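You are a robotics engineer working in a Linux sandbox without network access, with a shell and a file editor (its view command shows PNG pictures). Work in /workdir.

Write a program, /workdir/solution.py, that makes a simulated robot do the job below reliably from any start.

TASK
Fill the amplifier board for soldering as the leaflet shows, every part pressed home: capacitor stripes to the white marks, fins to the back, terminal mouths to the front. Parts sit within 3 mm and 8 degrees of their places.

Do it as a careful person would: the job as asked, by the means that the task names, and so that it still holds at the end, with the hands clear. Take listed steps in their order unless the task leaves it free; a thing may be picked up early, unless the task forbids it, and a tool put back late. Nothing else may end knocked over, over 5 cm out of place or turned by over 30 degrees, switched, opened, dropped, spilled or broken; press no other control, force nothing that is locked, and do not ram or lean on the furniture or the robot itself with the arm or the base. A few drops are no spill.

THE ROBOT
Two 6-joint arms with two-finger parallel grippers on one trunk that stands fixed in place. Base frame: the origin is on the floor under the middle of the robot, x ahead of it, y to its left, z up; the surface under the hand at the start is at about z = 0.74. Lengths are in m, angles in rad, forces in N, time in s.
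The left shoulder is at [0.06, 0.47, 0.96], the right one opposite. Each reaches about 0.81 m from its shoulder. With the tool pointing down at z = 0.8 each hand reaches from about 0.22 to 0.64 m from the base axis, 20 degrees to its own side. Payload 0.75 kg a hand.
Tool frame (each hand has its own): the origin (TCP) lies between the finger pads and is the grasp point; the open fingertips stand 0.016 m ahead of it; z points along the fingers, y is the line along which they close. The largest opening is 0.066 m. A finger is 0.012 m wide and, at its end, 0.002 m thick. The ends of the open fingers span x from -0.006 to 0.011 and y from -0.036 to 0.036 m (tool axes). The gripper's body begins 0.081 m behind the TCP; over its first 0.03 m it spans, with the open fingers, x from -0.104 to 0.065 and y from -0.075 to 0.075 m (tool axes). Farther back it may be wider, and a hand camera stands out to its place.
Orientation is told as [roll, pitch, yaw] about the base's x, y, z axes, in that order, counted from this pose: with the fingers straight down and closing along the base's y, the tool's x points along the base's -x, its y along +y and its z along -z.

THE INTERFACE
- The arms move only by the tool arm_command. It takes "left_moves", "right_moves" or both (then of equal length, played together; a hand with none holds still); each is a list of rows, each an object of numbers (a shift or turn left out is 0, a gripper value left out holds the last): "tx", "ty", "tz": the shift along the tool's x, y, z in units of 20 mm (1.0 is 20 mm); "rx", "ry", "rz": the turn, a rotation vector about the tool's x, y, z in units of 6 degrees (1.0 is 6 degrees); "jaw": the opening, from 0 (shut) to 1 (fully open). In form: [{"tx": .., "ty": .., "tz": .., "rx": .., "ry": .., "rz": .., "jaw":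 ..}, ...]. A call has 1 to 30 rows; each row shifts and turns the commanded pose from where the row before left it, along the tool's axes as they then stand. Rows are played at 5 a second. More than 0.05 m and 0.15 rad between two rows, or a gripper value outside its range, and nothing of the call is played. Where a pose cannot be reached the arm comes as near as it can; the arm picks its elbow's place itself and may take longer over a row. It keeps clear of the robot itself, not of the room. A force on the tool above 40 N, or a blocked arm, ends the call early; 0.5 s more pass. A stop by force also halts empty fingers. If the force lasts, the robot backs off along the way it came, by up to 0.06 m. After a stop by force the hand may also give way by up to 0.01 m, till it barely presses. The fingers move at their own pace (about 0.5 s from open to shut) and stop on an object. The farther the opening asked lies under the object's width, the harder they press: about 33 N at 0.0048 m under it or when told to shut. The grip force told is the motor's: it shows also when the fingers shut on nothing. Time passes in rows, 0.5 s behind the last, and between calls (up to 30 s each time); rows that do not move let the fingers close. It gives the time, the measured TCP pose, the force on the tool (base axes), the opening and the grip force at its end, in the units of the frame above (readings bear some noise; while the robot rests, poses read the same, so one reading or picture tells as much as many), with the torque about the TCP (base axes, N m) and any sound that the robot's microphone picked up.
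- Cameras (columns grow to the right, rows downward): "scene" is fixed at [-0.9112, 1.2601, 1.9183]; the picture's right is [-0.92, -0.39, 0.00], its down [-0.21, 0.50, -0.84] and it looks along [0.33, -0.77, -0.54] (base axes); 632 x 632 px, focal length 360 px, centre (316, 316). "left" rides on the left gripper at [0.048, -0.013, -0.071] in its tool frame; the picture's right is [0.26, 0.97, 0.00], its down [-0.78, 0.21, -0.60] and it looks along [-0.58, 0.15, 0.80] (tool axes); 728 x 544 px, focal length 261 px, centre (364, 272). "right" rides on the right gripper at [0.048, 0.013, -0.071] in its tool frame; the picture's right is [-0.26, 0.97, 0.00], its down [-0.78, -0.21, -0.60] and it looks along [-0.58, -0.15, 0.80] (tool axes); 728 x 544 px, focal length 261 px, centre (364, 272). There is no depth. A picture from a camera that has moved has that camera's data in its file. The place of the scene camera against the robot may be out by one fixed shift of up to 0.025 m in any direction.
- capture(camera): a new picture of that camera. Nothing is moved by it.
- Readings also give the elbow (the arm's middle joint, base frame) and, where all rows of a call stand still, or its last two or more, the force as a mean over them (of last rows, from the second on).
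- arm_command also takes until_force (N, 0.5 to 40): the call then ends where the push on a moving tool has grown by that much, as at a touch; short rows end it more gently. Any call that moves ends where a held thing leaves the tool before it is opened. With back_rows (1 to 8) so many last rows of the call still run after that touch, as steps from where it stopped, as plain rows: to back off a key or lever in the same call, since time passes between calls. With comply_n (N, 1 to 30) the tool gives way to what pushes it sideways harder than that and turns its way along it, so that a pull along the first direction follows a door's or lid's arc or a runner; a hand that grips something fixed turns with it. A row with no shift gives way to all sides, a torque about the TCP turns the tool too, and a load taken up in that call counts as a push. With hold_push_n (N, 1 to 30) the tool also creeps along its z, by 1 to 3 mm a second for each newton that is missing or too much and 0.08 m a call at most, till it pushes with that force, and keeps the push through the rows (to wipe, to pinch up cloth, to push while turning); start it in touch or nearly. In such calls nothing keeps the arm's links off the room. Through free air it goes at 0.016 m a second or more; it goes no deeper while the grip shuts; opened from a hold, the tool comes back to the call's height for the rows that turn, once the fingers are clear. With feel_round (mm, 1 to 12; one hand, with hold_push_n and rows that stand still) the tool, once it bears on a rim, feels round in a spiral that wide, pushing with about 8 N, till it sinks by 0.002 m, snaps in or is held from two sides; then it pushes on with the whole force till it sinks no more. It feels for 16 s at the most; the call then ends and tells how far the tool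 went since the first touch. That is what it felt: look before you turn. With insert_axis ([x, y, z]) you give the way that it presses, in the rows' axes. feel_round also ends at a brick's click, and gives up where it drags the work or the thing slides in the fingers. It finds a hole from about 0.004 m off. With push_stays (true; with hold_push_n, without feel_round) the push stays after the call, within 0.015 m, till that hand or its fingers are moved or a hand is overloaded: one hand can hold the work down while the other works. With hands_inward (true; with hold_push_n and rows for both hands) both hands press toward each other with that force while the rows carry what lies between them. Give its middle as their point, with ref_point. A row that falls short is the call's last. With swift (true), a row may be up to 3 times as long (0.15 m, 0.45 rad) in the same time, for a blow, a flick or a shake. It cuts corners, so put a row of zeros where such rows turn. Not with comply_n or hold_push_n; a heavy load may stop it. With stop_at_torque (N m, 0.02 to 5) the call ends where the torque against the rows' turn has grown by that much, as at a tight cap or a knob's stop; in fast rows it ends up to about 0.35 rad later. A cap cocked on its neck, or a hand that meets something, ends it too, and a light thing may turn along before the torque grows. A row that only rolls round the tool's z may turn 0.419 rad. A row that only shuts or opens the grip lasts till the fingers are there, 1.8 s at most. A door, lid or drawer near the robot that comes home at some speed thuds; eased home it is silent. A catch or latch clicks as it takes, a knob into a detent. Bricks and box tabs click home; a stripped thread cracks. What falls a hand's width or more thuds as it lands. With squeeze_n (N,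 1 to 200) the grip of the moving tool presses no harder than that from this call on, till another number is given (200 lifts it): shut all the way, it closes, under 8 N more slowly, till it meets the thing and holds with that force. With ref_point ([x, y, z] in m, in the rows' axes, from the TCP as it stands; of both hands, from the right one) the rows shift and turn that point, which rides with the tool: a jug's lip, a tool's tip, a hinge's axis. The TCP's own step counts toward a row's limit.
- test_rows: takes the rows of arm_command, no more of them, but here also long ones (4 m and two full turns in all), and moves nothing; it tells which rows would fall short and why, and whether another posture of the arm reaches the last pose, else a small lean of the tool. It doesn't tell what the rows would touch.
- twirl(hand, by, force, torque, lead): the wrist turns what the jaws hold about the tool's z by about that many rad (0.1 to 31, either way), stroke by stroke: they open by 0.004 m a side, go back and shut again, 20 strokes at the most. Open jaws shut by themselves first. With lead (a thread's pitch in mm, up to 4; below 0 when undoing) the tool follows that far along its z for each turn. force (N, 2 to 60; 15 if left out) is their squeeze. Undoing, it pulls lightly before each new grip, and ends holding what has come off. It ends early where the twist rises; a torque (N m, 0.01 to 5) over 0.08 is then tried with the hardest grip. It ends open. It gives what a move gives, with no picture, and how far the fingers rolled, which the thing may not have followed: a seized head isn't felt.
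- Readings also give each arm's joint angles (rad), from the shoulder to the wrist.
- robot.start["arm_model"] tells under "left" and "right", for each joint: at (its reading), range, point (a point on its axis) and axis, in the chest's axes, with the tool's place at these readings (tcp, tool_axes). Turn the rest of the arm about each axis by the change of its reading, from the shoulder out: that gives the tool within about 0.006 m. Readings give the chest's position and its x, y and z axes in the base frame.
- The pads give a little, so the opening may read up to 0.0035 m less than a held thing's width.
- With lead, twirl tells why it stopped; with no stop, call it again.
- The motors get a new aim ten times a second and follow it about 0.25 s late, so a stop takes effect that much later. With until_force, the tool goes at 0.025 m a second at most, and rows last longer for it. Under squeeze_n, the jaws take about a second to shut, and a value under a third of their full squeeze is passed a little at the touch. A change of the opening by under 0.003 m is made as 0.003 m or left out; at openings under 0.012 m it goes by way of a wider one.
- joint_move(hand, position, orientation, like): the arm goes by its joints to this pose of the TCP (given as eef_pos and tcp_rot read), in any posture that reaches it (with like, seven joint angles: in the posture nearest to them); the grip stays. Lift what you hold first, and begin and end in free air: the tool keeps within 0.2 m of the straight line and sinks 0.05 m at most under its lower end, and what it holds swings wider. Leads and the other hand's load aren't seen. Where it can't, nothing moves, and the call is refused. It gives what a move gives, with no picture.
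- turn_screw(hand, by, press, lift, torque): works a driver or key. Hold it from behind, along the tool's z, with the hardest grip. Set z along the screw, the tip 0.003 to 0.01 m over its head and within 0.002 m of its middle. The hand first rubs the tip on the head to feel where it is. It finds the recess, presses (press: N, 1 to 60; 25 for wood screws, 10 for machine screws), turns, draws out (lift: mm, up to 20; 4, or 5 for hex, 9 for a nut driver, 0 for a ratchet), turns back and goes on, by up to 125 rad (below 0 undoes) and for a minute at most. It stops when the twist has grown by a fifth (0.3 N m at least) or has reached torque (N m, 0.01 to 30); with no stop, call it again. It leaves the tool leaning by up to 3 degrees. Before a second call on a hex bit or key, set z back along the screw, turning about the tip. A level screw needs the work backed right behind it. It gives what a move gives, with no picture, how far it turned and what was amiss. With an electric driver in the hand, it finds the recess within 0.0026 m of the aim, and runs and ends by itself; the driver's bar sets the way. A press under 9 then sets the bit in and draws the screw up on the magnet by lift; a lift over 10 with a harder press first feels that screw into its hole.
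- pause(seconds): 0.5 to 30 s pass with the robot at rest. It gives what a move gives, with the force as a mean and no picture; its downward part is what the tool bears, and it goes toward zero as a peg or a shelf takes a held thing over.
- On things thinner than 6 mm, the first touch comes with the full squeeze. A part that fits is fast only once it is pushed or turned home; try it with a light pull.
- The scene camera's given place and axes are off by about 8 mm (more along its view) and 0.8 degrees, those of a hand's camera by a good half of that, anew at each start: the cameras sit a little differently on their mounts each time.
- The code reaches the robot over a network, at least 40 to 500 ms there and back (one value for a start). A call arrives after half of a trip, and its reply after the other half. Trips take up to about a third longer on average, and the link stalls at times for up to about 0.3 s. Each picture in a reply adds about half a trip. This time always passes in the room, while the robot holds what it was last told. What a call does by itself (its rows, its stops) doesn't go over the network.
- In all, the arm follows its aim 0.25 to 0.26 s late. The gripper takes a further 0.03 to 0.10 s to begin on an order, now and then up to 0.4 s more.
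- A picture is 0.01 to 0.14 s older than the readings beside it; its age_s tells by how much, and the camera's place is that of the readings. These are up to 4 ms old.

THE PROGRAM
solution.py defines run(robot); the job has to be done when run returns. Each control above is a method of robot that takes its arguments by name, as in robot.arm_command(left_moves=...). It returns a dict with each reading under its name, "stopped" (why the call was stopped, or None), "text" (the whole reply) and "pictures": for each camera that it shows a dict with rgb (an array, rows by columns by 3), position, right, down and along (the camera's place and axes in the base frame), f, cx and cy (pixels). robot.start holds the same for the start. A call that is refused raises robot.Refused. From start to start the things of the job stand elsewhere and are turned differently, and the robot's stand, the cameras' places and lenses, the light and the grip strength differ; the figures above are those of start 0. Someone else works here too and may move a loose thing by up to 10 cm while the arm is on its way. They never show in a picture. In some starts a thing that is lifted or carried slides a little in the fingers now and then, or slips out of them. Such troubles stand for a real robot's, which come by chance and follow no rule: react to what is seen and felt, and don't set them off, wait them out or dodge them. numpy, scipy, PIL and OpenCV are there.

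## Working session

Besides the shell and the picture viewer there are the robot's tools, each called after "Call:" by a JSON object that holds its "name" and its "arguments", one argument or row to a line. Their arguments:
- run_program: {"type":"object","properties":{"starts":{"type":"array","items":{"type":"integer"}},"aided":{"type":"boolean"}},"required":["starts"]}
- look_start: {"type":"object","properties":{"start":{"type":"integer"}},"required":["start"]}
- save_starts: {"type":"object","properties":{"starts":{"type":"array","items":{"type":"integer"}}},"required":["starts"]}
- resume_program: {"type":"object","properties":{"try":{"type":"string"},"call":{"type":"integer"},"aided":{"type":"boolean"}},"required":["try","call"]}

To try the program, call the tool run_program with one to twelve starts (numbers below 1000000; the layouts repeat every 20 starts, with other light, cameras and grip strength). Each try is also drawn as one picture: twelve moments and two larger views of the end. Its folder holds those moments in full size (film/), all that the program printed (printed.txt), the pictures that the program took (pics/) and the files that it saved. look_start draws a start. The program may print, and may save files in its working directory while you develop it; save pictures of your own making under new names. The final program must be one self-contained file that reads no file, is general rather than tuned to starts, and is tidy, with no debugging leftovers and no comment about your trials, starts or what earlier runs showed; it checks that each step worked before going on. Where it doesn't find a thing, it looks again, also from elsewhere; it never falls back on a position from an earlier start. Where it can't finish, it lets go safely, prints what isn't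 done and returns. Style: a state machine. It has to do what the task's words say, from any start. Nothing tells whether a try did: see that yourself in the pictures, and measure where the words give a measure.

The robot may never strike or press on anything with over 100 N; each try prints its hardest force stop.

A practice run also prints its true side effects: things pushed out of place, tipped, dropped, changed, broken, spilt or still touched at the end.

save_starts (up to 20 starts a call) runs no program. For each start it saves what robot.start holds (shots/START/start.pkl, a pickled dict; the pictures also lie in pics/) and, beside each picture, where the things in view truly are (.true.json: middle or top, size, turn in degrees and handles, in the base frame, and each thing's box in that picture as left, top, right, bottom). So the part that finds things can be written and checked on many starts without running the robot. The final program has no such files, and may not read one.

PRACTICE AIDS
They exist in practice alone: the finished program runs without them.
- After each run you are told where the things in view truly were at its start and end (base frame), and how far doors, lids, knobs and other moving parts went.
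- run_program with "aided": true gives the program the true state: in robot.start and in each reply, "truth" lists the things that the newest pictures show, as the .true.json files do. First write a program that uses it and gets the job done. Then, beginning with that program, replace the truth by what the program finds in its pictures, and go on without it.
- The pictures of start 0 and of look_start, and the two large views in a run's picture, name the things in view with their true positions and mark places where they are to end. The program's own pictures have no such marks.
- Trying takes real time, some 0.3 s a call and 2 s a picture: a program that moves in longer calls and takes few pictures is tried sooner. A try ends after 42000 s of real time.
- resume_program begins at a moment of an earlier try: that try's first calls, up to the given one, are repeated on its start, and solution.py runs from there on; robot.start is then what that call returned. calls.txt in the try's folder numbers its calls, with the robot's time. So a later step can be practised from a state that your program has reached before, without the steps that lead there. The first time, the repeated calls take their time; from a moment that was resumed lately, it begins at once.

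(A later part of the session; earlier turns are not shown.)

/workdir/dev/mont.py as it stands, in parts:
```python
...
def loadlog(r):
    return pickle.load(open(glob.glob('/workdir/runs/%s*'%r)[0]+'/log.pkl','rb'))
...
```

View /tmp/m.png

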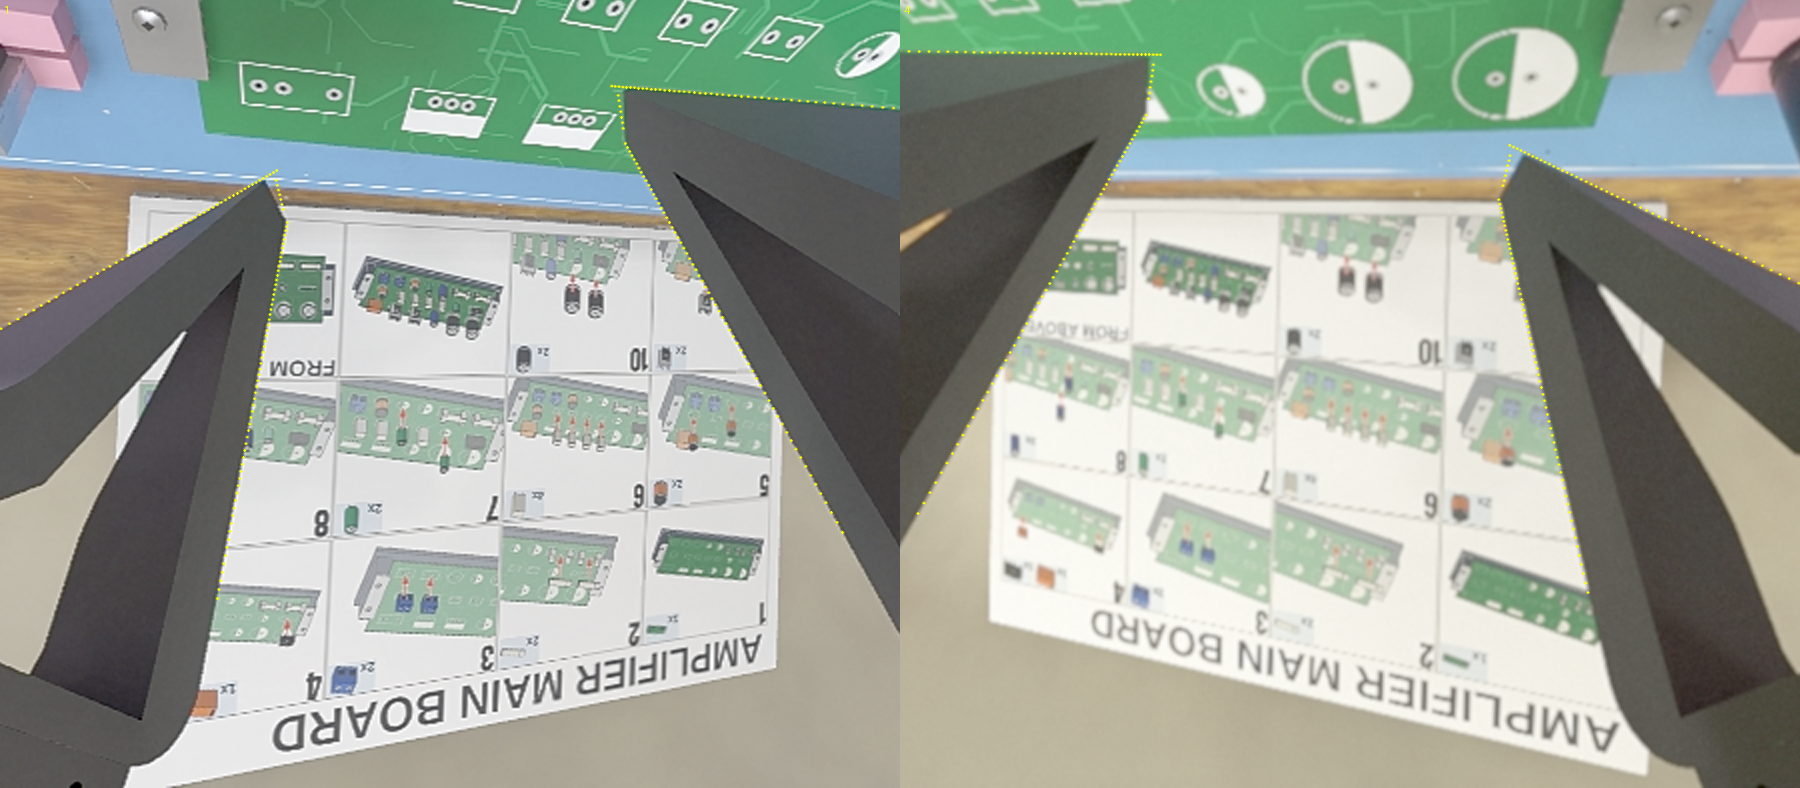

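```bash
cd /workdir; ls; ls dev dev/src runs; cat dev/src/*.py
```

```text
dev
pics
runs
shots
solution.py
start0
dev:
ba1.py
ba2.py
ba3.py
core.py
e1.py
e2.py
e3.py
fing.pkl
fing.py
fing2.py
kin.py
lib0.py
mont.py
obs1.pkl
obs2.pkl
pcb_ortho.png
poses1.pkl
src
vis0.py

dev/src:
00_head.py
10_geom.py
20_edges.py

runs:
002_start1
003_start2
004_start2
005_start6
006_start6
007_start12
007_start14
007_start19
007_start3
007_start8
"""Fill the amplifier board as the leaflet shows."""
import cv2
import numpy as np
from scipy import ndimage
from scipy.spatial.transform import Rotation

# ---------------------------------------------------------------- geometry

MM = 0.001
DEG = np.pi / 180
EX, EY, EZ = np.eye(3)


def rot(vector):
    return cv2.Rodrigues(np.asarray(vector, float))[0]


def rotvec(matrix):
    return Rotation.from_matrix(matrix).as_rotvec()


def pose(place=(0, 0, 0), axes=None):
    result = np.eye(4)
    result[:3, 3] = place
    if axes is not None:
        result[:3, :3] = axes
    return result


def inv(frame):
    return pose(-frame[:3, :3].T @ frame[:3, 3], frame[:3, :3].T)


def apply(frame, points):
    return np.asarray(points, float) @ frame[:3, :3].T + frame[:3, 3]


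def nudged(frame, step):
    """The frame shifted by step[:3] and turned about its origin by step[3:], in the parent's axes."""
    return pose(frame[:3, 3] + step[:3], rot(step[3:]) @ frame[:3, :3])


def difference(frame, other):
    """The step that nudges other into frame."""
    return np.r_[frame[:3, 3] - other[:3, 3], rotvec(frame[:3, :3] @ other[:3, :3].T)]


def spread(shift, turn):
    """A covariance for a pose from the standard deviations of its shift and turn."""
    return np.diag(np.r_[np.ones(3) * shift, np.ones(3) * turn] ** 2)


def unit(vector):
    return vector / np.maximum(np.linalg.norm(vector, axis=-1, keepdims=True), 1e-12)


# ---------------------------------------------------------------- fitting shapes to pictures

STEP, LINE, ANY = 0, 1, 2      # an edge that is brighter inside, a thin bright line, any change of colour


class View:
    """A picture with the pose of its camera and a mask of the pixels that may be used."""

    def __init__(self, picture, camera):
        self.rgb = picture["rgb"].astype(np.float32)
        self.f = picture["f"]
        self.centre = np.array([picture["cx"], picture["cy"]]) - 0.5
        self.camera = camera
        self.free = np.ones(self.rgb.shape[:2], bool)

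    def project(self, points):
        local = apply(inv(self.camera), points)
        depth = np.maximum(local[..., 2:], 1e-4)
        return self.centre + self.f * local[..., :2] / depth, local[..., 2]

    def usable(self, points, margin=3):
        pixels, depth = self.project(points)
        height, width = self.free.shape
        inside = (depth > 0.01) & (pixels > margin).all(-1) & (pixels < (width - 1 - margin, height - 1 - margin)).all(-1)
        index = np.rint(pixels * inside[..., None]).astype(int)
        return inside & self.free[index[..., 1], index[..., 0]]

    def colours(self, pixels):
        grid = pixels.astype(np.float32).reshape(len(pixels), -1, 2)
        return cv2.remap(self.rgb, grid, None, cv2.INTER_LINEAR, borderMode=cv2.BORDER_REPLICATE).reshape(pixels.shape[:-1] + (3,))


def edge_points(points, along, inward, kind, mix=(1, 1, 1)):
    """Rows of: point, direction, inner side, colour mix that shows the edge, kind."""
    rows = np.empty((len(points), 13))
    rows[:, 0:3], rows[:, 3:6], rows[:, 6:9], rows[:, 9:12], rows[:, 12] = points, along, inward, unit(np.array(mix, float)), kind
    return rows


def segment(start, end, inward, kind, mix=(1, 1, 1), pitch=1.5 * MM):
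    start, end = np.array(start, float), np.array(end, float)
    count = max(1, int(round(np.linalg.norm(end - start) / pitch)) - 1)
    share = (np.arange(count) + 1) / (count + 1)
    return edge_points(start + share[:, None] * (end - start), unit(end - start), inward, kind, mix)


def arc(centre, radius, kind, mix=(1, 1, 1), span=(0, 2 * np.pi), pitch=1.5 * MM):
    count = max(4, int(radius * (span[1] - span[0]) / pitch))
    angle = span[0] + (np.arange(count) + 0.5) / count * (span[1] - span[0])
    outward = np.c_[np.cos(angle), np.sin(angle), np.zeros(count)]
    return edge_points(centre + radius * outward, np.cross(EZ, outward), -outward, kind, mix)


def rectangle(centre, size, kind, mix=(1, 1, 1), pitch=1.5 * MM):
    a, b = EX * size[0] / 2, EY * size[1] / 2
    return np.vstack([segment(centre + p - q, centre + p + q, -unit(p), kind, mix, pitch)
                      for p, q in ((a, b), (-a, b), (b, a), (-b, a))])


def carried(frame, edges):
    result = edges.copy()
    result[:, 0:3] = apply(frame, edges[:, 0:3])
    result[:, 3:6] = edges[:, 3:6] @ frame[:3, :3].T
    result[:, 6:9] = edges[:, 6:9] @ frame[:3, :3].T
    return result


class Box:
    """An upright box between two corners."""

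    def __init__(self, low, high):
        self.low, self.high = np.minimum(low, high) * MM, np.maximum(low, high) * MM

    def hides(self, eye, points, grow):
        ray = points - eye
        ray = np.where(np.abs(ray) < 1e-9, 1e-9, ray)
        a, b = (self.low - grow - eye) / ray, (self.high + grow - eye) / ray
        near, far = np.minimum(a, b).max(1), np.maximum(a, b).min(1)
        return (near < far) & (near < 1) & (far > 0)

    def edges(self, eye, kind=ANY, mix=(1, 1, 1), creases=True, pitch=1.5 * MM):
        rows, corner = [np.empty((0, 13))], (self.low, self.high)
        for along in range(3):
            i, j = (along + 1) % 3, (along + 2) % 3
            for si, sj in ((0, 0), (0, 1), (1, 0), (1, 1)):
                start = self.low.copy()
                start[i], start[j] = corner[si][i], corner[sj][j]
                end = start.copy()
                end[along] = self.high[along]
                facing = int((eye[i] > start[i]) == si) + int((eye[j] > start[j]) == sj)
                inward = np.eye(3)[i] * (1 - 2 * si) + np.eye(3)[j] * (1 - 2 * sj)
                if facing == 1:
                    rows.append(segment(start, end, inward, kind, mix, pitch))
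                elif facing == 2 and creases:
                    rows.append(segment(start, end, np.eye(3)[i] * (1 - 2 * si) - np.eye(3)[j] * (1 - 2 * sj), ANY, pitch=pitch))
        return np.vstack(rows)


class Rod:
    """An upright cylinder."""

    def __init__(self, radius, bottom, top, x=0.0, y=0.0):
        self.radius, self.bottom, self.top, self.axis = radius * MM, bottom * MM, top * MM, np.array([x, y, 0.0]) * MM

    def hides(self, eye, points, grow):
        ray, start = points - eye, eye - self.axis
        a, b = (ray[:, :2] ** 2).sum(1) + 1e-12, ray[:, :2] @ start[:2]
        root = b * b - a * (start[:2] @ start[:2] - max(self.radius + grow, 0) ** 2)
        half = np.sqrt(np.maximum(root, 0))
        rise = np.where(np.abs(ray[:, 2]) < 1e-9, 1e-9, ray[:, 2])
        p, q = (self.bottom - grow - eye[2]) / rise, (self.top + grow - eye[2]) / rise
        near, far = np.maximum((-b - half) / a, np.minimum(p, q)), np.minimum((half - b) / a, np.maximum(p, q))
        return (root > 0) & (near < far) & (near < 1) & (far > 0)

    def edges(self, eye, kind=ANY, mix=(1, 1, 1), creases=True, pitch=1.5 * MM):
        toward = eye - self.axis
        facing = np.arctan2(toward[1], toward[0])
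        half = np.arccos(min(1.0, self.radius / np.linalg.norm(toward[:2])))
        near, far = (facing - half, facing + half), (facing + half, facing - half + 2 * np.pi)
        rows = []
        for side in near:
            outward = np.array([np.cos(side), np.sin(side), 0])
            foot = self.axis + self.radius * outward
            rows.append(segment(foot + self.bottom * EZ, foot + self.top * EZ, -outward, kind, mix, pitch))
        for height, up in ((self.top, 1), (self.bottom, -1)):
            centre = self.axis + height * EZ
            if (eye[2] - height) * up > 0:
                rows.append(arc(centre, self.radius, kind, mix, far, pitch))
                if creases:
                    rows.append(arc(centre, self.radius, ANY, span=near, pitch=pitch))
            else:
                rim = arc(centre, self.radius, kind, mix, near, pitch)
                rim[:, 6:9] = -up * EZ
                rows.append(rim)
        return np.vstack(rows)


def unhidden(eye, points, bodies, grow):
    """Which points the eye sees past the bodies, which are pairs of a pose and a list of solids."""
    seen = np.ones(len(points), bool)
    for frame, solids in bodies:
        back = inv(frame)
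        local_eye, local = apply(back, eye), apply(back, points)
        for solid in solids:
            seen &= ~solid.hides(local_eye, local, grow)
    return seen


class Profiles:
    """How strongly the picture shows each edge point's kind of edge, along the normal through that point."""
    FINE = 0.5      # pixels from one sample to the next

    def __init__(self, view, edges, pivot, reach, thin=2.5):
        pixels, depth = view.project(edges[:, 0:3])
        tangent = unit(view.project(edges[:, 0:3] + 1e-4 * edges[:, 3:6])[0] - pixels)
        normal = np.c_[-tangent[:, 1], tangent[:, 0]]
        inner = view.project(edges[:, 0:3] + 1e-4 * edges[:, 6:9])[0] - pixels
        normal *= np.where((inner * normal).sum(1) < 0, -1, 1)[:, None]
        cell = np.c_[np.floor(pixels / thin), np.abs(normal[:, 0]) > 0.7]
        self.index = keep = np.sort(np.unique(cell, axis=0, return_index=True)[1])
        edges, pixels, depth, tangent, normal = edges[keep], pixels[keep], depth[keep], tangent[keep], normal[keep]
        self.edges, self.pixels, self.normal = edges, pixels, normal

        slope = np.c_[normal, -(normal * (pixels - view.centre)).sum(1) / view.f] * (view.f / depth)[:, None]
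        slope = slope @ view.camera[:3, :3].T
        self.jacobian = np.c_[slope, np.cross(edges[:, 0:3] - pivot, slope)]

        self.half = int(reach / self.FINE)
        offsets = np.arange(-self.half - 8, self.half + 9) * self.FINE
        line = pixels[:, None] + offsets[None, :, None] * normal[:, None]
        colour = sum(view.colours(line + side * tangent[:, None]) for side in (-1, 0, 1)) / 3
        gain = 130 / (40 + ndimage.maximum_filter1d(ndimage.uniform_filter1d(colour.max(2), 5, axis=1), 13, axis=1))
        mixed = (colour * edges[:, None, 9:12]).sum(2)
        step = 2 * ndimage.gaussian_filter1d(mixed, 1.6, axis=1, order=1)
        ridge = -5 * ndimage.gaussian_filter1d(mixed, 1.8, axis=1, order=2)
        change = 2 * np.linalg.norm(ndimage.gaussian_filter1d(colour, 1.6, axis=1, order=1), axis=2)
        kind = edges[:, 12:13]
        self.raw = np.where(kind == STEP, step, np.where(kind == LINE, ridge, change))[:, 8:-8]
        level = np.maximum(self.raw, 0) * np.minimum(gain[:, 8:-8], 1.5)
        self.strength = level ** 2 / (level ** 2 + 6.0 ** 2)
        middle = self.raw[:, 1:-1]
        self.peak = np.pad((middle > self.raw[:, :-2]) & (middle >= self.raw[:, 2:]), ((0, 0), (1, 1)))
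        self.peak &= self.raw > 0.45 * ndimage.maximum_filter1d(self.raw, 9, axis=1)

    def score(self, steps, blur):
        """For each step of the shape, how well its edges then lie on edges of the picture."""
        peaks = self.strength * self.peak
        field = np.minimum(ndimage.gaussian_filter1d(peaks, blur / self.FINE, axis=1, mode="constant") * 2.5 * blur / self.FINE, 1)
        field = np.pad(field - field.mean(1, keepdims=True), ((0, 0), (1, 1))).astype(np.float32)
        index = np.rint((self.jacobian / self.FINE).astype(np.float32) @ steps.T.astype(np.float32)).astype(np.int32)
        return np.take_along_axis(field, np.clip(index + self.half + 1, 0, 2 * self.half + 2), axis=1).sum(0)

    def match(self, step, width):
        """The offset of the edge that each point belongs to, and its weight."""
        expected = self.jacobian @ step
        offsets = np.arange(-self.half, self.half + 1) * self.FINE
        merit = self.strength * self.peak / (1 + ((offsets - expected[:, None]) / width) ** 2) ** 2
        best = np.clip(merit.argmax(1), 1, 2 * self.half - 1)
        rows = np.arange(len(best))
        a, b, c = (self.raw[rows, best + k] for k in (-1, 0, 1))
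        found = offsets[best] + self.FINE * np.clip(0.5 * (a - c) / np.minimum(a - 2 * b + c, -1e-6), -0.5, 0.5)
        return found, self.strength[rows, best] * self.peak[rows, best] / (1 + ((found - expected) / width) ** 2) ** 2


class Fit:
    """A pose fitted to pictures, its covariance, the share of edge points that agree, and their number."""

    def __init__(self, frame, covariance, agreement=0.0, support=0.0):
        self.frame, self.covariance, self.agreement, self.support = frame, covariance, agreement, support


def fit_pose(views, outline, prior, covariance, noise=0.6, start=None):
    """Fit a shape's pose. outline(view, frame) gives the edge points that the view would show of it."""
    random = np.random.default_rng(0)
    information = np.linalg.inv(covariance)
    frame = prior if start is None else start
    result = Fit(frame, covariance)
    for stage, reach in enumerate((None, 7, 4, 3)):
        sets = [(view, outline(view, frame)) for view in views]
        sets = [(view, edges) for view, edges in sets if len(edges) > 3]
        if not sets:
            return result
        step, scatter = np.zeros(6), np.linalg.cholesky(covariance)
        if stage == 0:
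            reach = max(np.percentile(np.linalg.norm(Profiles(view, edges[::5], frame[:3, 3], 1).jacobian @ scatter, axis=1), 70)
                        for view, edges in sets) * 3
            reach = float(np.clip(reach, 5, 45))
        profiles = [Profiles(view, edges, frame[:3, 3], reach, 2.5 if stage else 4.0) for view, edges in sets]
        offset = difference(frame, prior)
        if stage == 0:
            step = search(profiles, scatter, information, offset, reach, random)
        for width in ((2.5, 1.5, 1.0, 1.0), (1.5, 1.0, 0.8), (1.0, 0.7, 0.7), (0.7, 0.7))[stage]:
            normal, pull, weights = information.copy(), -information @ offset, []
            for each in profiles:
                found, weight = each.match(step, width)
                normal += each.jacobian.T @ (each.jacobian * weight[:, None]) / noise ** 2
                pull += each.jacobian.T @ (found * weight) / noise ** 2
                weights.append(weight)
            step = np.linalg.solve(normal, pull)
        frame = nudged(frame, step)
        weights = np.concatenate(weights)
        result = Fit(frame, np.linalg.inv(normal), weights.mean(), weights.sum())
    return result


def search(profiles, scatter, information, offset, reach, random):
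    """The best of many random steps, drawn ever closer around the best ones so far."""
    steps = np.vstack([np.zeros(6), random.standard_normal((1500, 6)) @ scatter.T])
    blur = reach / 7
    while True:
        merit = sum(each.score(steps, max(blur, 1.0)) for each in profiles)
        merit -= np.einsum("ij,jk,ik->i", steps + offset, information, steps + offset) * 0.5
        best = steps[np.argsort(-merit)[:25]]
        if blur < 0.8:
            return best[0]
        blur *= 0.65
        shape = np.linalg.cholesky(0.3 * np.cov(best.T) + scatter @ scatter.T * (0.5 * blur / reach) ** 2)
        steps = np.vstack([best, np.repeat(best, 30, axis=0) + random.standard_normal((750, 6)) @ shape.T])
```

```bash
cd /workdir/dev; cat lib0.py; echo ------; cat kin.py; echo -----; cat core.py; echo ------; cat mont.py; echo -----; cat fing2.py; echo ----; cat e3.py
```

```text
import numpy as np, pickle, time, os
from scipy.spatial.transform import Rotation as Ro
np.set_printoptions(precision=4,suppress=True,linewidth=200)
R0=np.diag([-1.,1,-1])
def Rrpy(r): return Ro.from_euler('xyz',r).as_matrix()@R0
def rv(v): return Ro.from_rotvec(v).as_matrix()
def lg(R): return Ro.from_matrix(R).as_rotvec()
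def tool(yaw,pitch,roll=0):
    return rv([0,0,np.radians(yaw)])@rv([np.radians(roll),0,0])@rv([0,-np.radians(pitch),0])@R0
SH={'left':np.array([0.06,0.47,0.96]),'right':np.array([0.06,-0.47,0.96])}
def wrist(h,p,R): return np.linalg.norm(np.array(p)-0.2*R[:,2]-SH[h])
def lean(h,p,R,lim=0.585):
    # lean the tool outward from the shoulder until the wrist is in reach
    d=np.array(p)-SH[h]; ax=np.cross(d,[0,0,1.]); ax/=np.linalg.norm(ax)
    for a in range(0,70):
        Rn=rv(ax*np.radians(a))@R
        if wrist(h,p,Rn)<=lim: return Rn
    raise ValueError('reach')
class Bot:
    def __init__(s,robot):
        s.r=robot; s.last=robot.start; s.log=[]
        s.cmd={h:s.meas(h) for h in ('left','right')}
        s.jaw={'left':1.,'right':1.}
        s.keep('start',robot.start)
    def meas(s,h):
        return np.array(s.last[h+'_eef_pos']),Rrpy(s.last[h+'_tcp_rot'])
    def keep(s,tag,rep):
        d={k:v for k,v in rep.items()}; d['tag']=tag; d['cmd']=dict(s.cmd); d['jaw']=dict(s.jaw)
        s.log.append(d)
    def save(s):
        pickle.dump(s.log,open('log.pkl','wb'))
    def rows(s,h,p,R,jaw=None,step=0.03,ang=0.12,n=None):
        p0,Ra=s.cmd[h]
        w=lg(Ra.T@R)
        n=n or max(1,int(np.ceil(max(np.linalg.norm(p-p0)/step,np.linalg.norm(w)/ang))))
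        out=[];Rc=Ra
        for i in range(n):
            pn=p0+(p-p0)*(i+1)/n; Rn=Ra@rv(w*(i+1)/n)
            if i<n-1: Rn=lean(h,pn,Rn,0.598)
            t=Rc.T@((p-p0)/n)/0.02; r=lg(Rc.T@Rn)/np.radians(6)
            row=dict(tx=t[0],ty=t[1],tz=t[2],rx=r[0],ry=r[1],rz=r[2])
            if jaw is not None: row['jaw']=jaw
            out.append({k:float(v) for k,v in row.items()}); Rc=Rn
        return out
    def go(s,h,p,R,jaw=None,tag='',step=0.03,still=1,n=None,quiet=False,**kw):
        p=np.array(p,float)
        rows=s.rows(h,p,R,jaw,step,0.1,n)+[{'tx':0.}]*still
        t0=time.time(); bad=''
        for i in range(0,len(rows),30):
            rep=s.r.arm_command(**{h+'_moves':rows[i:i+30]},**kw)
            bad=[l for l in rep['text'].split('\n') if 'out of reach' in l]
            if bad or rep['stopped']: break
        s.last=rep; s.cmd[h]=(p,R)
        if jaw is not None: s.jaw[h]=jaw
        s.keep(tag,rep)
        pm,Rm=s.meas(h)
        if not quiet or bad or rep['stopped']: print(len(s.log)-1,tag,h[0],'t',rep['t'],'cmd',p,'err',((pm-p)*1000).round(1),np.degrees(lg(Rm@R.T)).round(1),'F',rep[h+'_ft_force'],'gap',rep[h+'_finger_gap'],rep[h+'_finger_force'],rep['stopped'] or '',bad or '')
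        if bad or rep['stopped']: s.cmd[h]=(pm,Rm)
        return rep
    def cap(s,c,tag=''):
        rep=s.r.capture(camera=c); s.keep(tag,rep); return rep
------
import numpy as np
from scipy.spatial.transform import Rotation as Ro
np.set_printoptions(precision=4,suppress=True,linewidth=200)
R0=np.diag([-1.,1,-1])
def Rrpy(r): return Ro.from_euler('xyz',r).as_matrix()@R0
def rv(v): return Ro.from_rotvec(v).as_matrix()
def lg(R): return Ro.from_matrix(R).as_rotvec()
IDX=[0,1,3,4,5,6]
class Kin:
    def __init__(s,start,h):
        m=start['arm_model'][h]; c=np.array(start['chest position'])
        s.q0=np.array(m['at'])[IDX]; s.pt=np.array(m['point'])[IDX]+c; s.ax=np.array(m['axis'])[IDX]
        s.ax/=np.linalg.norm(s.ax,axis=1)[:,None]
        s.tcp=np.array(m['tcp'])+c; s.R=Ro.from_matrix(np.array(m['tool_axes']).T).as_matrix()
    def fk(s,q,jac=False):
        R=np.eye(3);t=np.zeros(3);A=[];P=[]
        for i in range(6):
            A.append(R@s.ax[i]);P.append(R@s.pt[i]+t)
            Ri=rv(s.ax[i]*(q[i]-s.q0[i])); t=R@(s.pt[i]-Ri@s.pt[i])+t; R=R@Ri
        p=R@s.tcp+t
        if jac:
            J=np.array([np.r_[np.cross(a,p-b),a] for a,b in zip(A,P)]).T
            return p,R@s.R,J
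        return p,R@s.R
    def ik(s,p,R,q):
        q=np.array(q,float)
        for i in range(30):
            pp,RR,J=s.fk(q,True); e=np.r_[p-pp,lg(R@RR.T)]
            if np.abs(e).max()<1e-7: break
            d=np.linalg.solve(J.T@J+1e-6*np.eye(6),J.T@e); q+=d*min(1,0.3/np.abs(d).max())
        return q
-----
import glob,os
_d=os.path.dirname(os.path.abspath(__file__))
for _f in sorted(glob.glob(_d+'/src/*.py')): exec(compile(open(_f).read(),_f,'exec'))
np.set_printoptions(precision=4,suppress=True,linewidth=200)
from mont import *
def pic(d): return list(d['pictures'].values())[0]
def campose(p): return pose(p['position'],Rotation.from_matrix(np.array([p['right'],p['down'],p['along']]).T).as_matrix())
def toolpose(d,h): return pose(d[h+'_eef_pos'],Rotation.from_euler('xyz',d[h+'_tcp_rot']).as_matrix()@np.diag([-1.,1,-1]))
def overlay(view,edges,scale=2,col=(255,255,0),img=None,crop=None):
    im=cv2.resize(view.rgb.astype(np.uint8),None,fx=scale,fy=scale,interpolation=cv2.INTER_CUBIC) if img is None else img
    if len(edges):
        uv,_=view.project(edges[:,:3])
        for u,v in (uv+0.5)*scale-0.5:
            if abs(u)<1e4 and abs(v)<1e4: cv2.circle(im,(int(round(u*4)),int(round(v*4))),3,col,-1,cv2.LINE_AA,2)
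    return im
------
import sys,glob,pickle,numpy as np
from PIL import Image, ImageDraw
def loadlog(r):
    return pickle.load(open(glob.glob('/workdir/runs/%s*'%r)[0]+'/log.pkl','rb'))
def mont(items,out='/tmp/m.png',cols=2,rot=True,scale=1.0,crop=None):
    ims=[]
    for name,a in items:
        im=Image.fromarray(np.ascontiguousarray(a))
        if crop: im=im.crop(crop)
        if rot: im=im.rotate(180)
        if scale!=1: im=im.resize((int(im.width*scale),int(im.height*scale)),Image.LANCZOS)
        ImageDraw.Draw(im).text((4,4),str(name),fill=(255,255,0))
        ims.append(im.convert('RGB'))
    w=max(i.width for i in ims);h=max(i.height for i in ims)
    W=Image.new('RGB',(w*cols,h*((len(ims)+cols-1)//cols)))
    for i,im in enumerate(ims): W.paste(im,((i%cols)*w,(i//cols)*h))
    W.save(out)
if __name__=='__main__':
    L=loadlog(sys.argv[1])
    it=[(f"{a} {L[int(a)]['tag']}",list(L[int(a)]['pictures'].values())[0]['rgb']) for a in sys.argv[2].split(',')]
    kw=eval('dict(%s)'%(sys.argv[3] if len(sys.argv)>3 else ''))
    mont(it,**kw)
-----
from core import *
from scipy.optimize import least_squares
import scipy.sparse as sp
LN=np.array([[[-1.5,0,15],[-25,7,-51]],[[6.5,0.8,17],[17,16.5,-28]],[[-1.5,0,15],[6.5,0.3,17]]],float)
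INW=np.array([[1,0,-0.3],[-1,-0.5,-0.3],[0,0,-1.]])
def fedges(LN,gap):
    rows=[];ids=[]
    for s in (-1,1):
        for k in range(3):
            a,b=(LN[k]*MM+[0,gap/2,0])*[1,s,1]
            e=segment(a,b,INW[k]*[1,s,1],STEP,(-1,-1,-1),pitch=1*MM); rows.append(e)
            t=(np.arange(len(e))+1)/(len(e)+1); ids.append(np.c_[np.full(len(e),s),np.full(len(e),k),t])
    return np.vstack(rows),np.vstack(ids)
cams=[]
for st in (3,8,12,14,19):
    L=loadlog('007_start%d'%st)
    for h in ('left','right'):
        P=[(pic(L[i]),L[i-1][h+'_finger_gap']) for i in range(1,len(L)) if L[i]['tag']=='finger' and h in L[i]['pictures'] and L[i-1][h+'_finger_gap']>0.015]
        cams.append((f'{st}{h}',inv(toolpose(L[0],h))@campose(L[0]['pictures'][h]),P))
for st in range(20):
    if st in (3,8,12,14,19): continue
    S=pickle.load(open(f'../shots/{st}/start.pkl','rb'))
    for h in ('left','right'): cams.append((f'{st}{h}',inv(toolpose(S,h))@campose(S['pictures'][h]),[(S['pictures'][h],S[h+'_finger_gap'])]))
for it in range(3):
    obs=[];Ms=[]
    for ci,(name,M0,P) in enumerate(cams):
        views=[View(p,M0) for p,g in P]
        for v,(p,g) in zip(views,P): v.gap=g
        def outline(v,X):
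            e=carried(X,fedges(LN,v.gap)[0]); return e[v.usable(e[:,:3])]
        # hand moves about the camera
        pv=pose(M0[:3,3])
        f=fit_pose(views,lambda v,X:outline(v,X@inv(pv)),pv,spread(4*MM,0.6*DEG))
        X=f.frame@inv(pv); M=inv(X)@M0; Ms.append(M)
        d=difference(M,M0)
        if it==2: print(name,(d[:3]*1e3).round(1),np.degrees(d[3:]).round(2),round(f.agreement,2))
        for v in views:
            v.camera=M; e,ids=fedges(LN,v.gap); ok=v.usable(e[:,:3]); e=e[ok];ids=ids[ok]
            pr=Profiles(v,e,M[:3,3],4); fo,w=pr.match(np.zeros(6),1.5)
            if f.agreement>0.35: obs.append((ci,v.gap,ids[pr.index],pr.pixels+fo[:,None]*pr.normal,pr.normal,w))
    def res(x):
        Ln=LN+x[:18].reshape(3,2,3); out=[]
        for ci,g,ids,px,n,w in obs:
            M=nudged(Ms[ci],x[18+6*ci:24+6*ci]*[1e-3,1e-3,1e-3,1e-2,1e-2,1e-2]); k=ids[:,1].astype(int)
            P=(Ln[k,0]+(Ln[k,1]-Ln[k,0])*ids[:,2:])*MM+[0,g/2,0]; P[:,1]*=ids[:,0]
            q=apply(inv(M),P); out.append((((q[:,:2]/q[:,2:]*260.8+[363.5,271.5])-px)*n).sum(1)*np.sqrt(w)/0.5)
        pri=[difference(nudged(Ms[ci],x[18+6*ci:24+6*ci]*[1e-3,1e-3,1e-3,1e-2,1e-2,1e-2]),cams[ci][1])/np.r_[[3e-3]*3,[0.4*DEG]*3] for ci in range(len(cams))]
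        return np.r_[np.concatenate(out),np.concatenate(pri),x[:18]*0.3]
    x=np.zeros(18+6*len(cams))
    for k in range(2):
        r0=res(x); J=np.zeros((len(r0),len(x)),np.float32)
        for j in range(18): d=x.copy(); d[j]+=1e-3; J[:,j]=(res(d)-r0)/1e-3
        owner=np.concatenate([np.full(len(o[5]),o[0]) for o in obs]+[np.repeat(np.arange(len(cams)),6)]); rows=np.arange(len(owner))
        for j in range(6): d=x.copy(); d[18+j::6]+=1e-3; J[rows,18+6*owner+j]=((res(d)-r0)/1e-3)[:len(owner)]
        w=1/np.sqrt(1+r0**2); w[-18-6*len(cams):]=1; Jw=(J*w[:,None].astype(np.float32)).astype(float)
        x-=np.linalg.solve(Jw.T@Jw,Jw.T@(r0*w))
    LN=LN+x[:18].reshape(3,2,3); print(LN.round(2).tolist(),np.median(abs(res(x)))*0.5)
pickle.dump((LN,{c[0]:M for c,M in zip(cams,Ms)}),open('fing.pkl','wb'))
it=[]
for ci in (1,4):
    v=View(cams[ci][2][0][0],Ms[ci]); v.rgb=(v.rgb/255)**0.5*255; it.append((ci,overlay(v,fedges(LN,cams[ci][2][0][1])[0])[300:,300:1200]))
mont(it,rot=False)
----
def run(robot):
    b=Bot(robot)
    def v(h,p,R,jaw=None,tag='',still=2):
        b.go(h,p,lean(h,p,R),jaw=jaw,still=still,quiet=True); b.cap(h,tag)
    b.go('left',[0.42,0.3,1.0],tool(0,0),jaw=1.,quiet=True)
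    b.go('right',[0.42,-0.3,1.0],tool(0,0),quiet=True)
    for h,s in (('right',-1),('left',1)):
        for j in (1.,0.6,0.3,0.12):
            v(h,[0.57,s*0.08,0.87],tool(-s*25,25),j,'finger',4)
        p=np.array([0.575,s*0.01,0.84]); R=tool(-s*38,36)
        v(h,p,R,0.25,'steps')
        if abs(robot.start['left_eef_pos'][0]-0.3235)<0.001:
          for ax in range(3):
            for sg in (1,-1):
                for k in range(8):
                    p=p+sg*0.001*np.eye(3)[ax]
                    b.go(h,p,R,still=0,quiet=True); b.cap(h,'step')
        for p,y,t in [([0.52,0.28,0.84],0,0),([0.62,0.28,0.85],20,30),([0.5,0.15,0.85],90,0)]:
            v(h,[p[0],s*p[1],p[2]],tool(-s*y,t),1.,'pose')
        b.go(h,[0.40,s*0.35,0.98],tool(0,0),tag='away',quiet=True); 
    b.save()
```

View /workdir/start0/pics/000_scene.png

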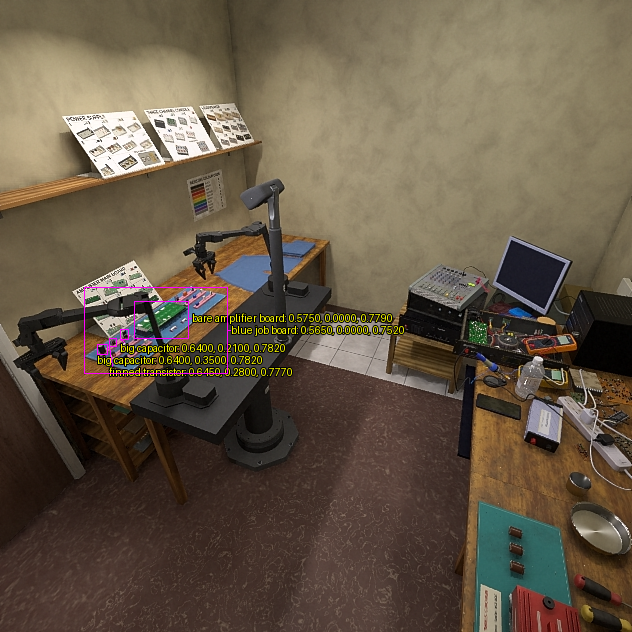

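```bash
cd /workdir/dev; python3 -c "
from mont import *
L=loadlog('006_start6')
for i,d in enumerate(L):
    if 'pictures' in d and d['pictures'] and i>0:
        h=list(d['pictures'])[0]
        print(i,d['tag'],h,np.round(L[i-1][h+'_eef_pos'],3),np.degrees(L[i-1][h+'_tcp_rot']).round(0),end=' | ')
"; cat ../shots/0/pics/000_scene.true.json | head -c 3000
```

```text
4  right [ 0.579 -0.183  0.898] [ 2. -8. -0.] | 6  right [ 0.599 -0.14   0.901] [  1. -19.  19.] | 8  right [ 0.557 -0.1    0.901] [  1. -15.  30.] | 10  right [ 0.598 -0.079  0.882] [  1. -27.  34.] | 12  right [ 0.621 -0.042  0.878] [  1. -39.  35.] | 14  right [0.578 0.001 0.869] [  1. -36.  40.] | 16  right [0.519 0.    0.857] [  1. -23.  40.] | 18  right [ 0.48  -0.023  0.847] [  5. -10.  -1.] | 20  right [ 0.499 -0.102  0.85 ] [-1.  1. -0.] | 22  right [ 0.518 -0.096  0.854] [-3. -2. 90.] | 24  right [ 0.568 -0.137  0.857] [-7. -5. 90.] | 26  right [ 0.599 -0.071  0.869] [-26.  -8. 111.] | 28  right [ 0.598 -0.096  0.876] [-21.   9. 148.] | 30  right [ 0.499 -0.247  0.892] [0. 1. 1.] | 32  right [ 0.521 -0.275  0.842] [ 1. -0.  0.] | 34  right [ 0.592 -0.276  0.838] [1. 1. 0.] | 36  right [ 0.654 -0.275  0.847] [  2. -15.  -0.] | 38  right [ 0.657 -0.348  0.846] [ 1. -9. -1.] | 40  right [ 0.579 -0.35   0.828] [ 1.  1. -0.] | 42  right [ 0.51  -0.349  0.832] [1. 1. 0.] | 44  right [ 0.505 -0.209  0.839] [1. 0. 0.] | 46  right [ 0.577 -0.207  0.838] [ 1. -0. -0.] | 48  right [ 0.656 -0.206  0.857] [  1. -22.   9.] | 50  right [ 0.578 -0.277  0.859] [ 1. -0. 90.] | 52  right [ 0.577 -0.277  0.86 ] [  0.  -1. 160.] | 54  right [ 0.576 -0.277  0.859] [ 1.  1. 20.] | 56  right [ 0.577 -0.277  0.859] [ -1.   1. -69.] | 58  right [ 0.451 -0.25   0.864] [ 0.  1. -1.] | 60  right [ 0.458 -0.05   0.84 ] [ 1.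 -0.  0.] | 63  left [0.579 0.182 0.899] [-2. -8.  0.] | 65  left [0.6   0.142 0.899] [ -1. -18. -19.] | 67  left [0.559 0.099 0.904] [ -1. -15. -30.] | 69  left [0.599 0.077 0.884] [ -1. -27. -34.] | 71  left [0.62  0.04  0.879] [ -0. -39. -35.] | 73  left [ 0.58  -0.003  0.868] [ -0. -36. -40.] | 75  left [ 0.52  -0.002  0.855] [ -0. -23. -40.] | 77  left [0.48  0.023 0.845] [-4. -9.  0.] | 79  left [0.499 0.102 0.845] [1. 1. 0.] | 81  left [0.519 0.097 0.854] [  3.  -2. -90.] | 83  left [0.57  0.14  0.856] [  7.  -5. -90.] | 85  left [0.601 0.073 0.869] [  26.   -8. -111.] | 87  left [0.596 0.098 0.872] [  20.    9. -148.] | 89  left [0.499 0.246 0.891] [ 0.  1. -1.] | 91  left [0.52  0.275 0.843] [-0. -0.  0.] | 93  left [0.591 0.277 0.838] [-0.  1.  0.] | 95  left [0.655 0.276 0.847] [ -2. -14.   0.] | 97  left [0.658 0.347 0.848] [ -1. -10.   0.] | 99  left [0.578 0.35  0.829] [-0.  1.  0.] | 101  left [0.509 0.35  0.832] [-0.  1.  0.] | 103  left [0.51  0.209 0.842] [-0.  0.  0.] | 105  left [0.578 0.208 0.84 ] [-1. -1.  0.] | 107  left [0.657 0.205 0.859] [ -1. -22. -10.] | 109  left [0.577 0.276 0.859] [ -2.  -0. -90.] | 111  left [0.578 0.277 0.859] [  -0.   -1. -160.] | 113  left [0.576 0.278 0.858] [ -1.   2. -20.] | 115  left [0.577 0.277 0.859] [ 1.  0. 69.] | 117  left [0.451 0.25  0.864] [0. 1. 1.] | 119  left [0.46  0.051 0.841] [-1. -0. -0.] | {"time_s": 0.0, "things": [{"name": "big capacitor", "centre": [0.64, 0.21, 0.782], "size": [0.03, 0.03, 0.049], "yaw": -90.0, "tilt": 0, "foot_top_z": [0.758, 0.807], "box": [120, 329, 128, 339]}, {"name": "big capacitor", "centre": [0.64, 0.35, 0.782], "size": [0.03, 0.03, 0.049], "yaw": 90.0, "tilt": 0, "foot_top_z": [0.758, 0.807], "box": [97, 344, 107, 354]}, {"name": "medium capacitor", "centre": [0.64, -0.35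, 0.777], "size": [0.018, 0.018, 0.039], "yaw": -90.0, "tilt": 0, "foot_top_z": [0.758, 0.797]}, {"name": "slim capacitor", "centre": [0.49, 0.28, 0.773], "size": [0.013, 0.013, 0.031], "yaw": 90.0, "tilt": 0, "foot_top_z": [0.758, 0.789]}, {"name": "cement resistor", "centre": [0.49, -0.28, 0.774], "size": [0.014, 0.01, 0.033], "yaw": -90.0, "tilt": 0, "foot_top_z": [0.758, 0.791]}, {"name": "copper coil", "centre": [0.565, -0.21, 0.772], "size": [0.018, 0.018, 0.028], "yaw": -90.0, "tilt": 0, "foot_top_z": [0.758, 0.786]}, {"name": "finned transistor", "centre": [0.645, 0.28, 0.777], "size": [0.024, 0.016, 0.039], "yaw": -90.0, "tilt": 0, "foot_top_z": [0.758, 0.797], "box": [109, 338, 116, 346]}, {"name": "finned transistor", "centre": [0.645, -0.21, 0.777], "size": [0.024, 0.016, 0.039], "yaw": -90.0, "tilt": 0, "foot_top_z": [0.758, 0.797]}, {"name": "speaker relay", "centre": [0.64, -0.28, 0.774], "size": [0.029, 0.013, 0.032], "yaw": 90.0, "tilt": 0, "foot_top_z": [0.758, 0.79]}, {"name": "bridge rectifier", "centre": [0.49, 0.35, 0.772], "size": [0.03, 0.006, 0.028], "yaw": -90.0, "tilt": 0, "foot_top_z": [0.758, 0.786]}, {"name": "terminal block", "centre": [0.49, -0.21, 0.771], "size": [0.02, 0.013, 0.026], "yaw": -90.0, "tilt": 0, "foot_top_z": [0.758, 0.784]}, {"name": "terminal block", "centre": [0.565, -0.28, 0.771], "size": [0.02, 0.013, 0.026], "yaw": 90.0, "tilt": 0, "foot_top_z": [0.758, 0.784]}, {"name": "cartridge fuse", "centre": [0.459, 0.045, 0.764], "size": [0.038, 0.01, 0.01], "yaw": -90.0, "tilt": 11, "foot_top_z": [0.758, 0.77]}, {"name": "cartridge fuse", "centre": [0.459, -0.045, 0.764], "size": [0.038, 0.01, 0.01], "yaw": -90.0, "tilt": 11, "foot_top_z": [0.758, 0.77]}, {"name": "bare amplifier board", "centre": [0.575, 0.0, 0.779], "size":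 [0.32, 0.13, 0.055], "yaw": -90.0, "tilt": 0, "foot_top_z": [0.752, 0.806], "box": [134, 301, 188, 338]}, {"name": "blue job board", "centre": [0.565, 0.0, 0.752], "size": [0.8, 0.31, 0.025], "yaw": -90.0, "tilt": 0, "foot_top_z": [0.74, 0.765], "box": [84, 287, 227, 373]}]}
```

```bash
cd /workdir/dev; python3 mont.py 006_start6 4,14,20,30,89,101 "cols=2"
```

```text
(no output)
```

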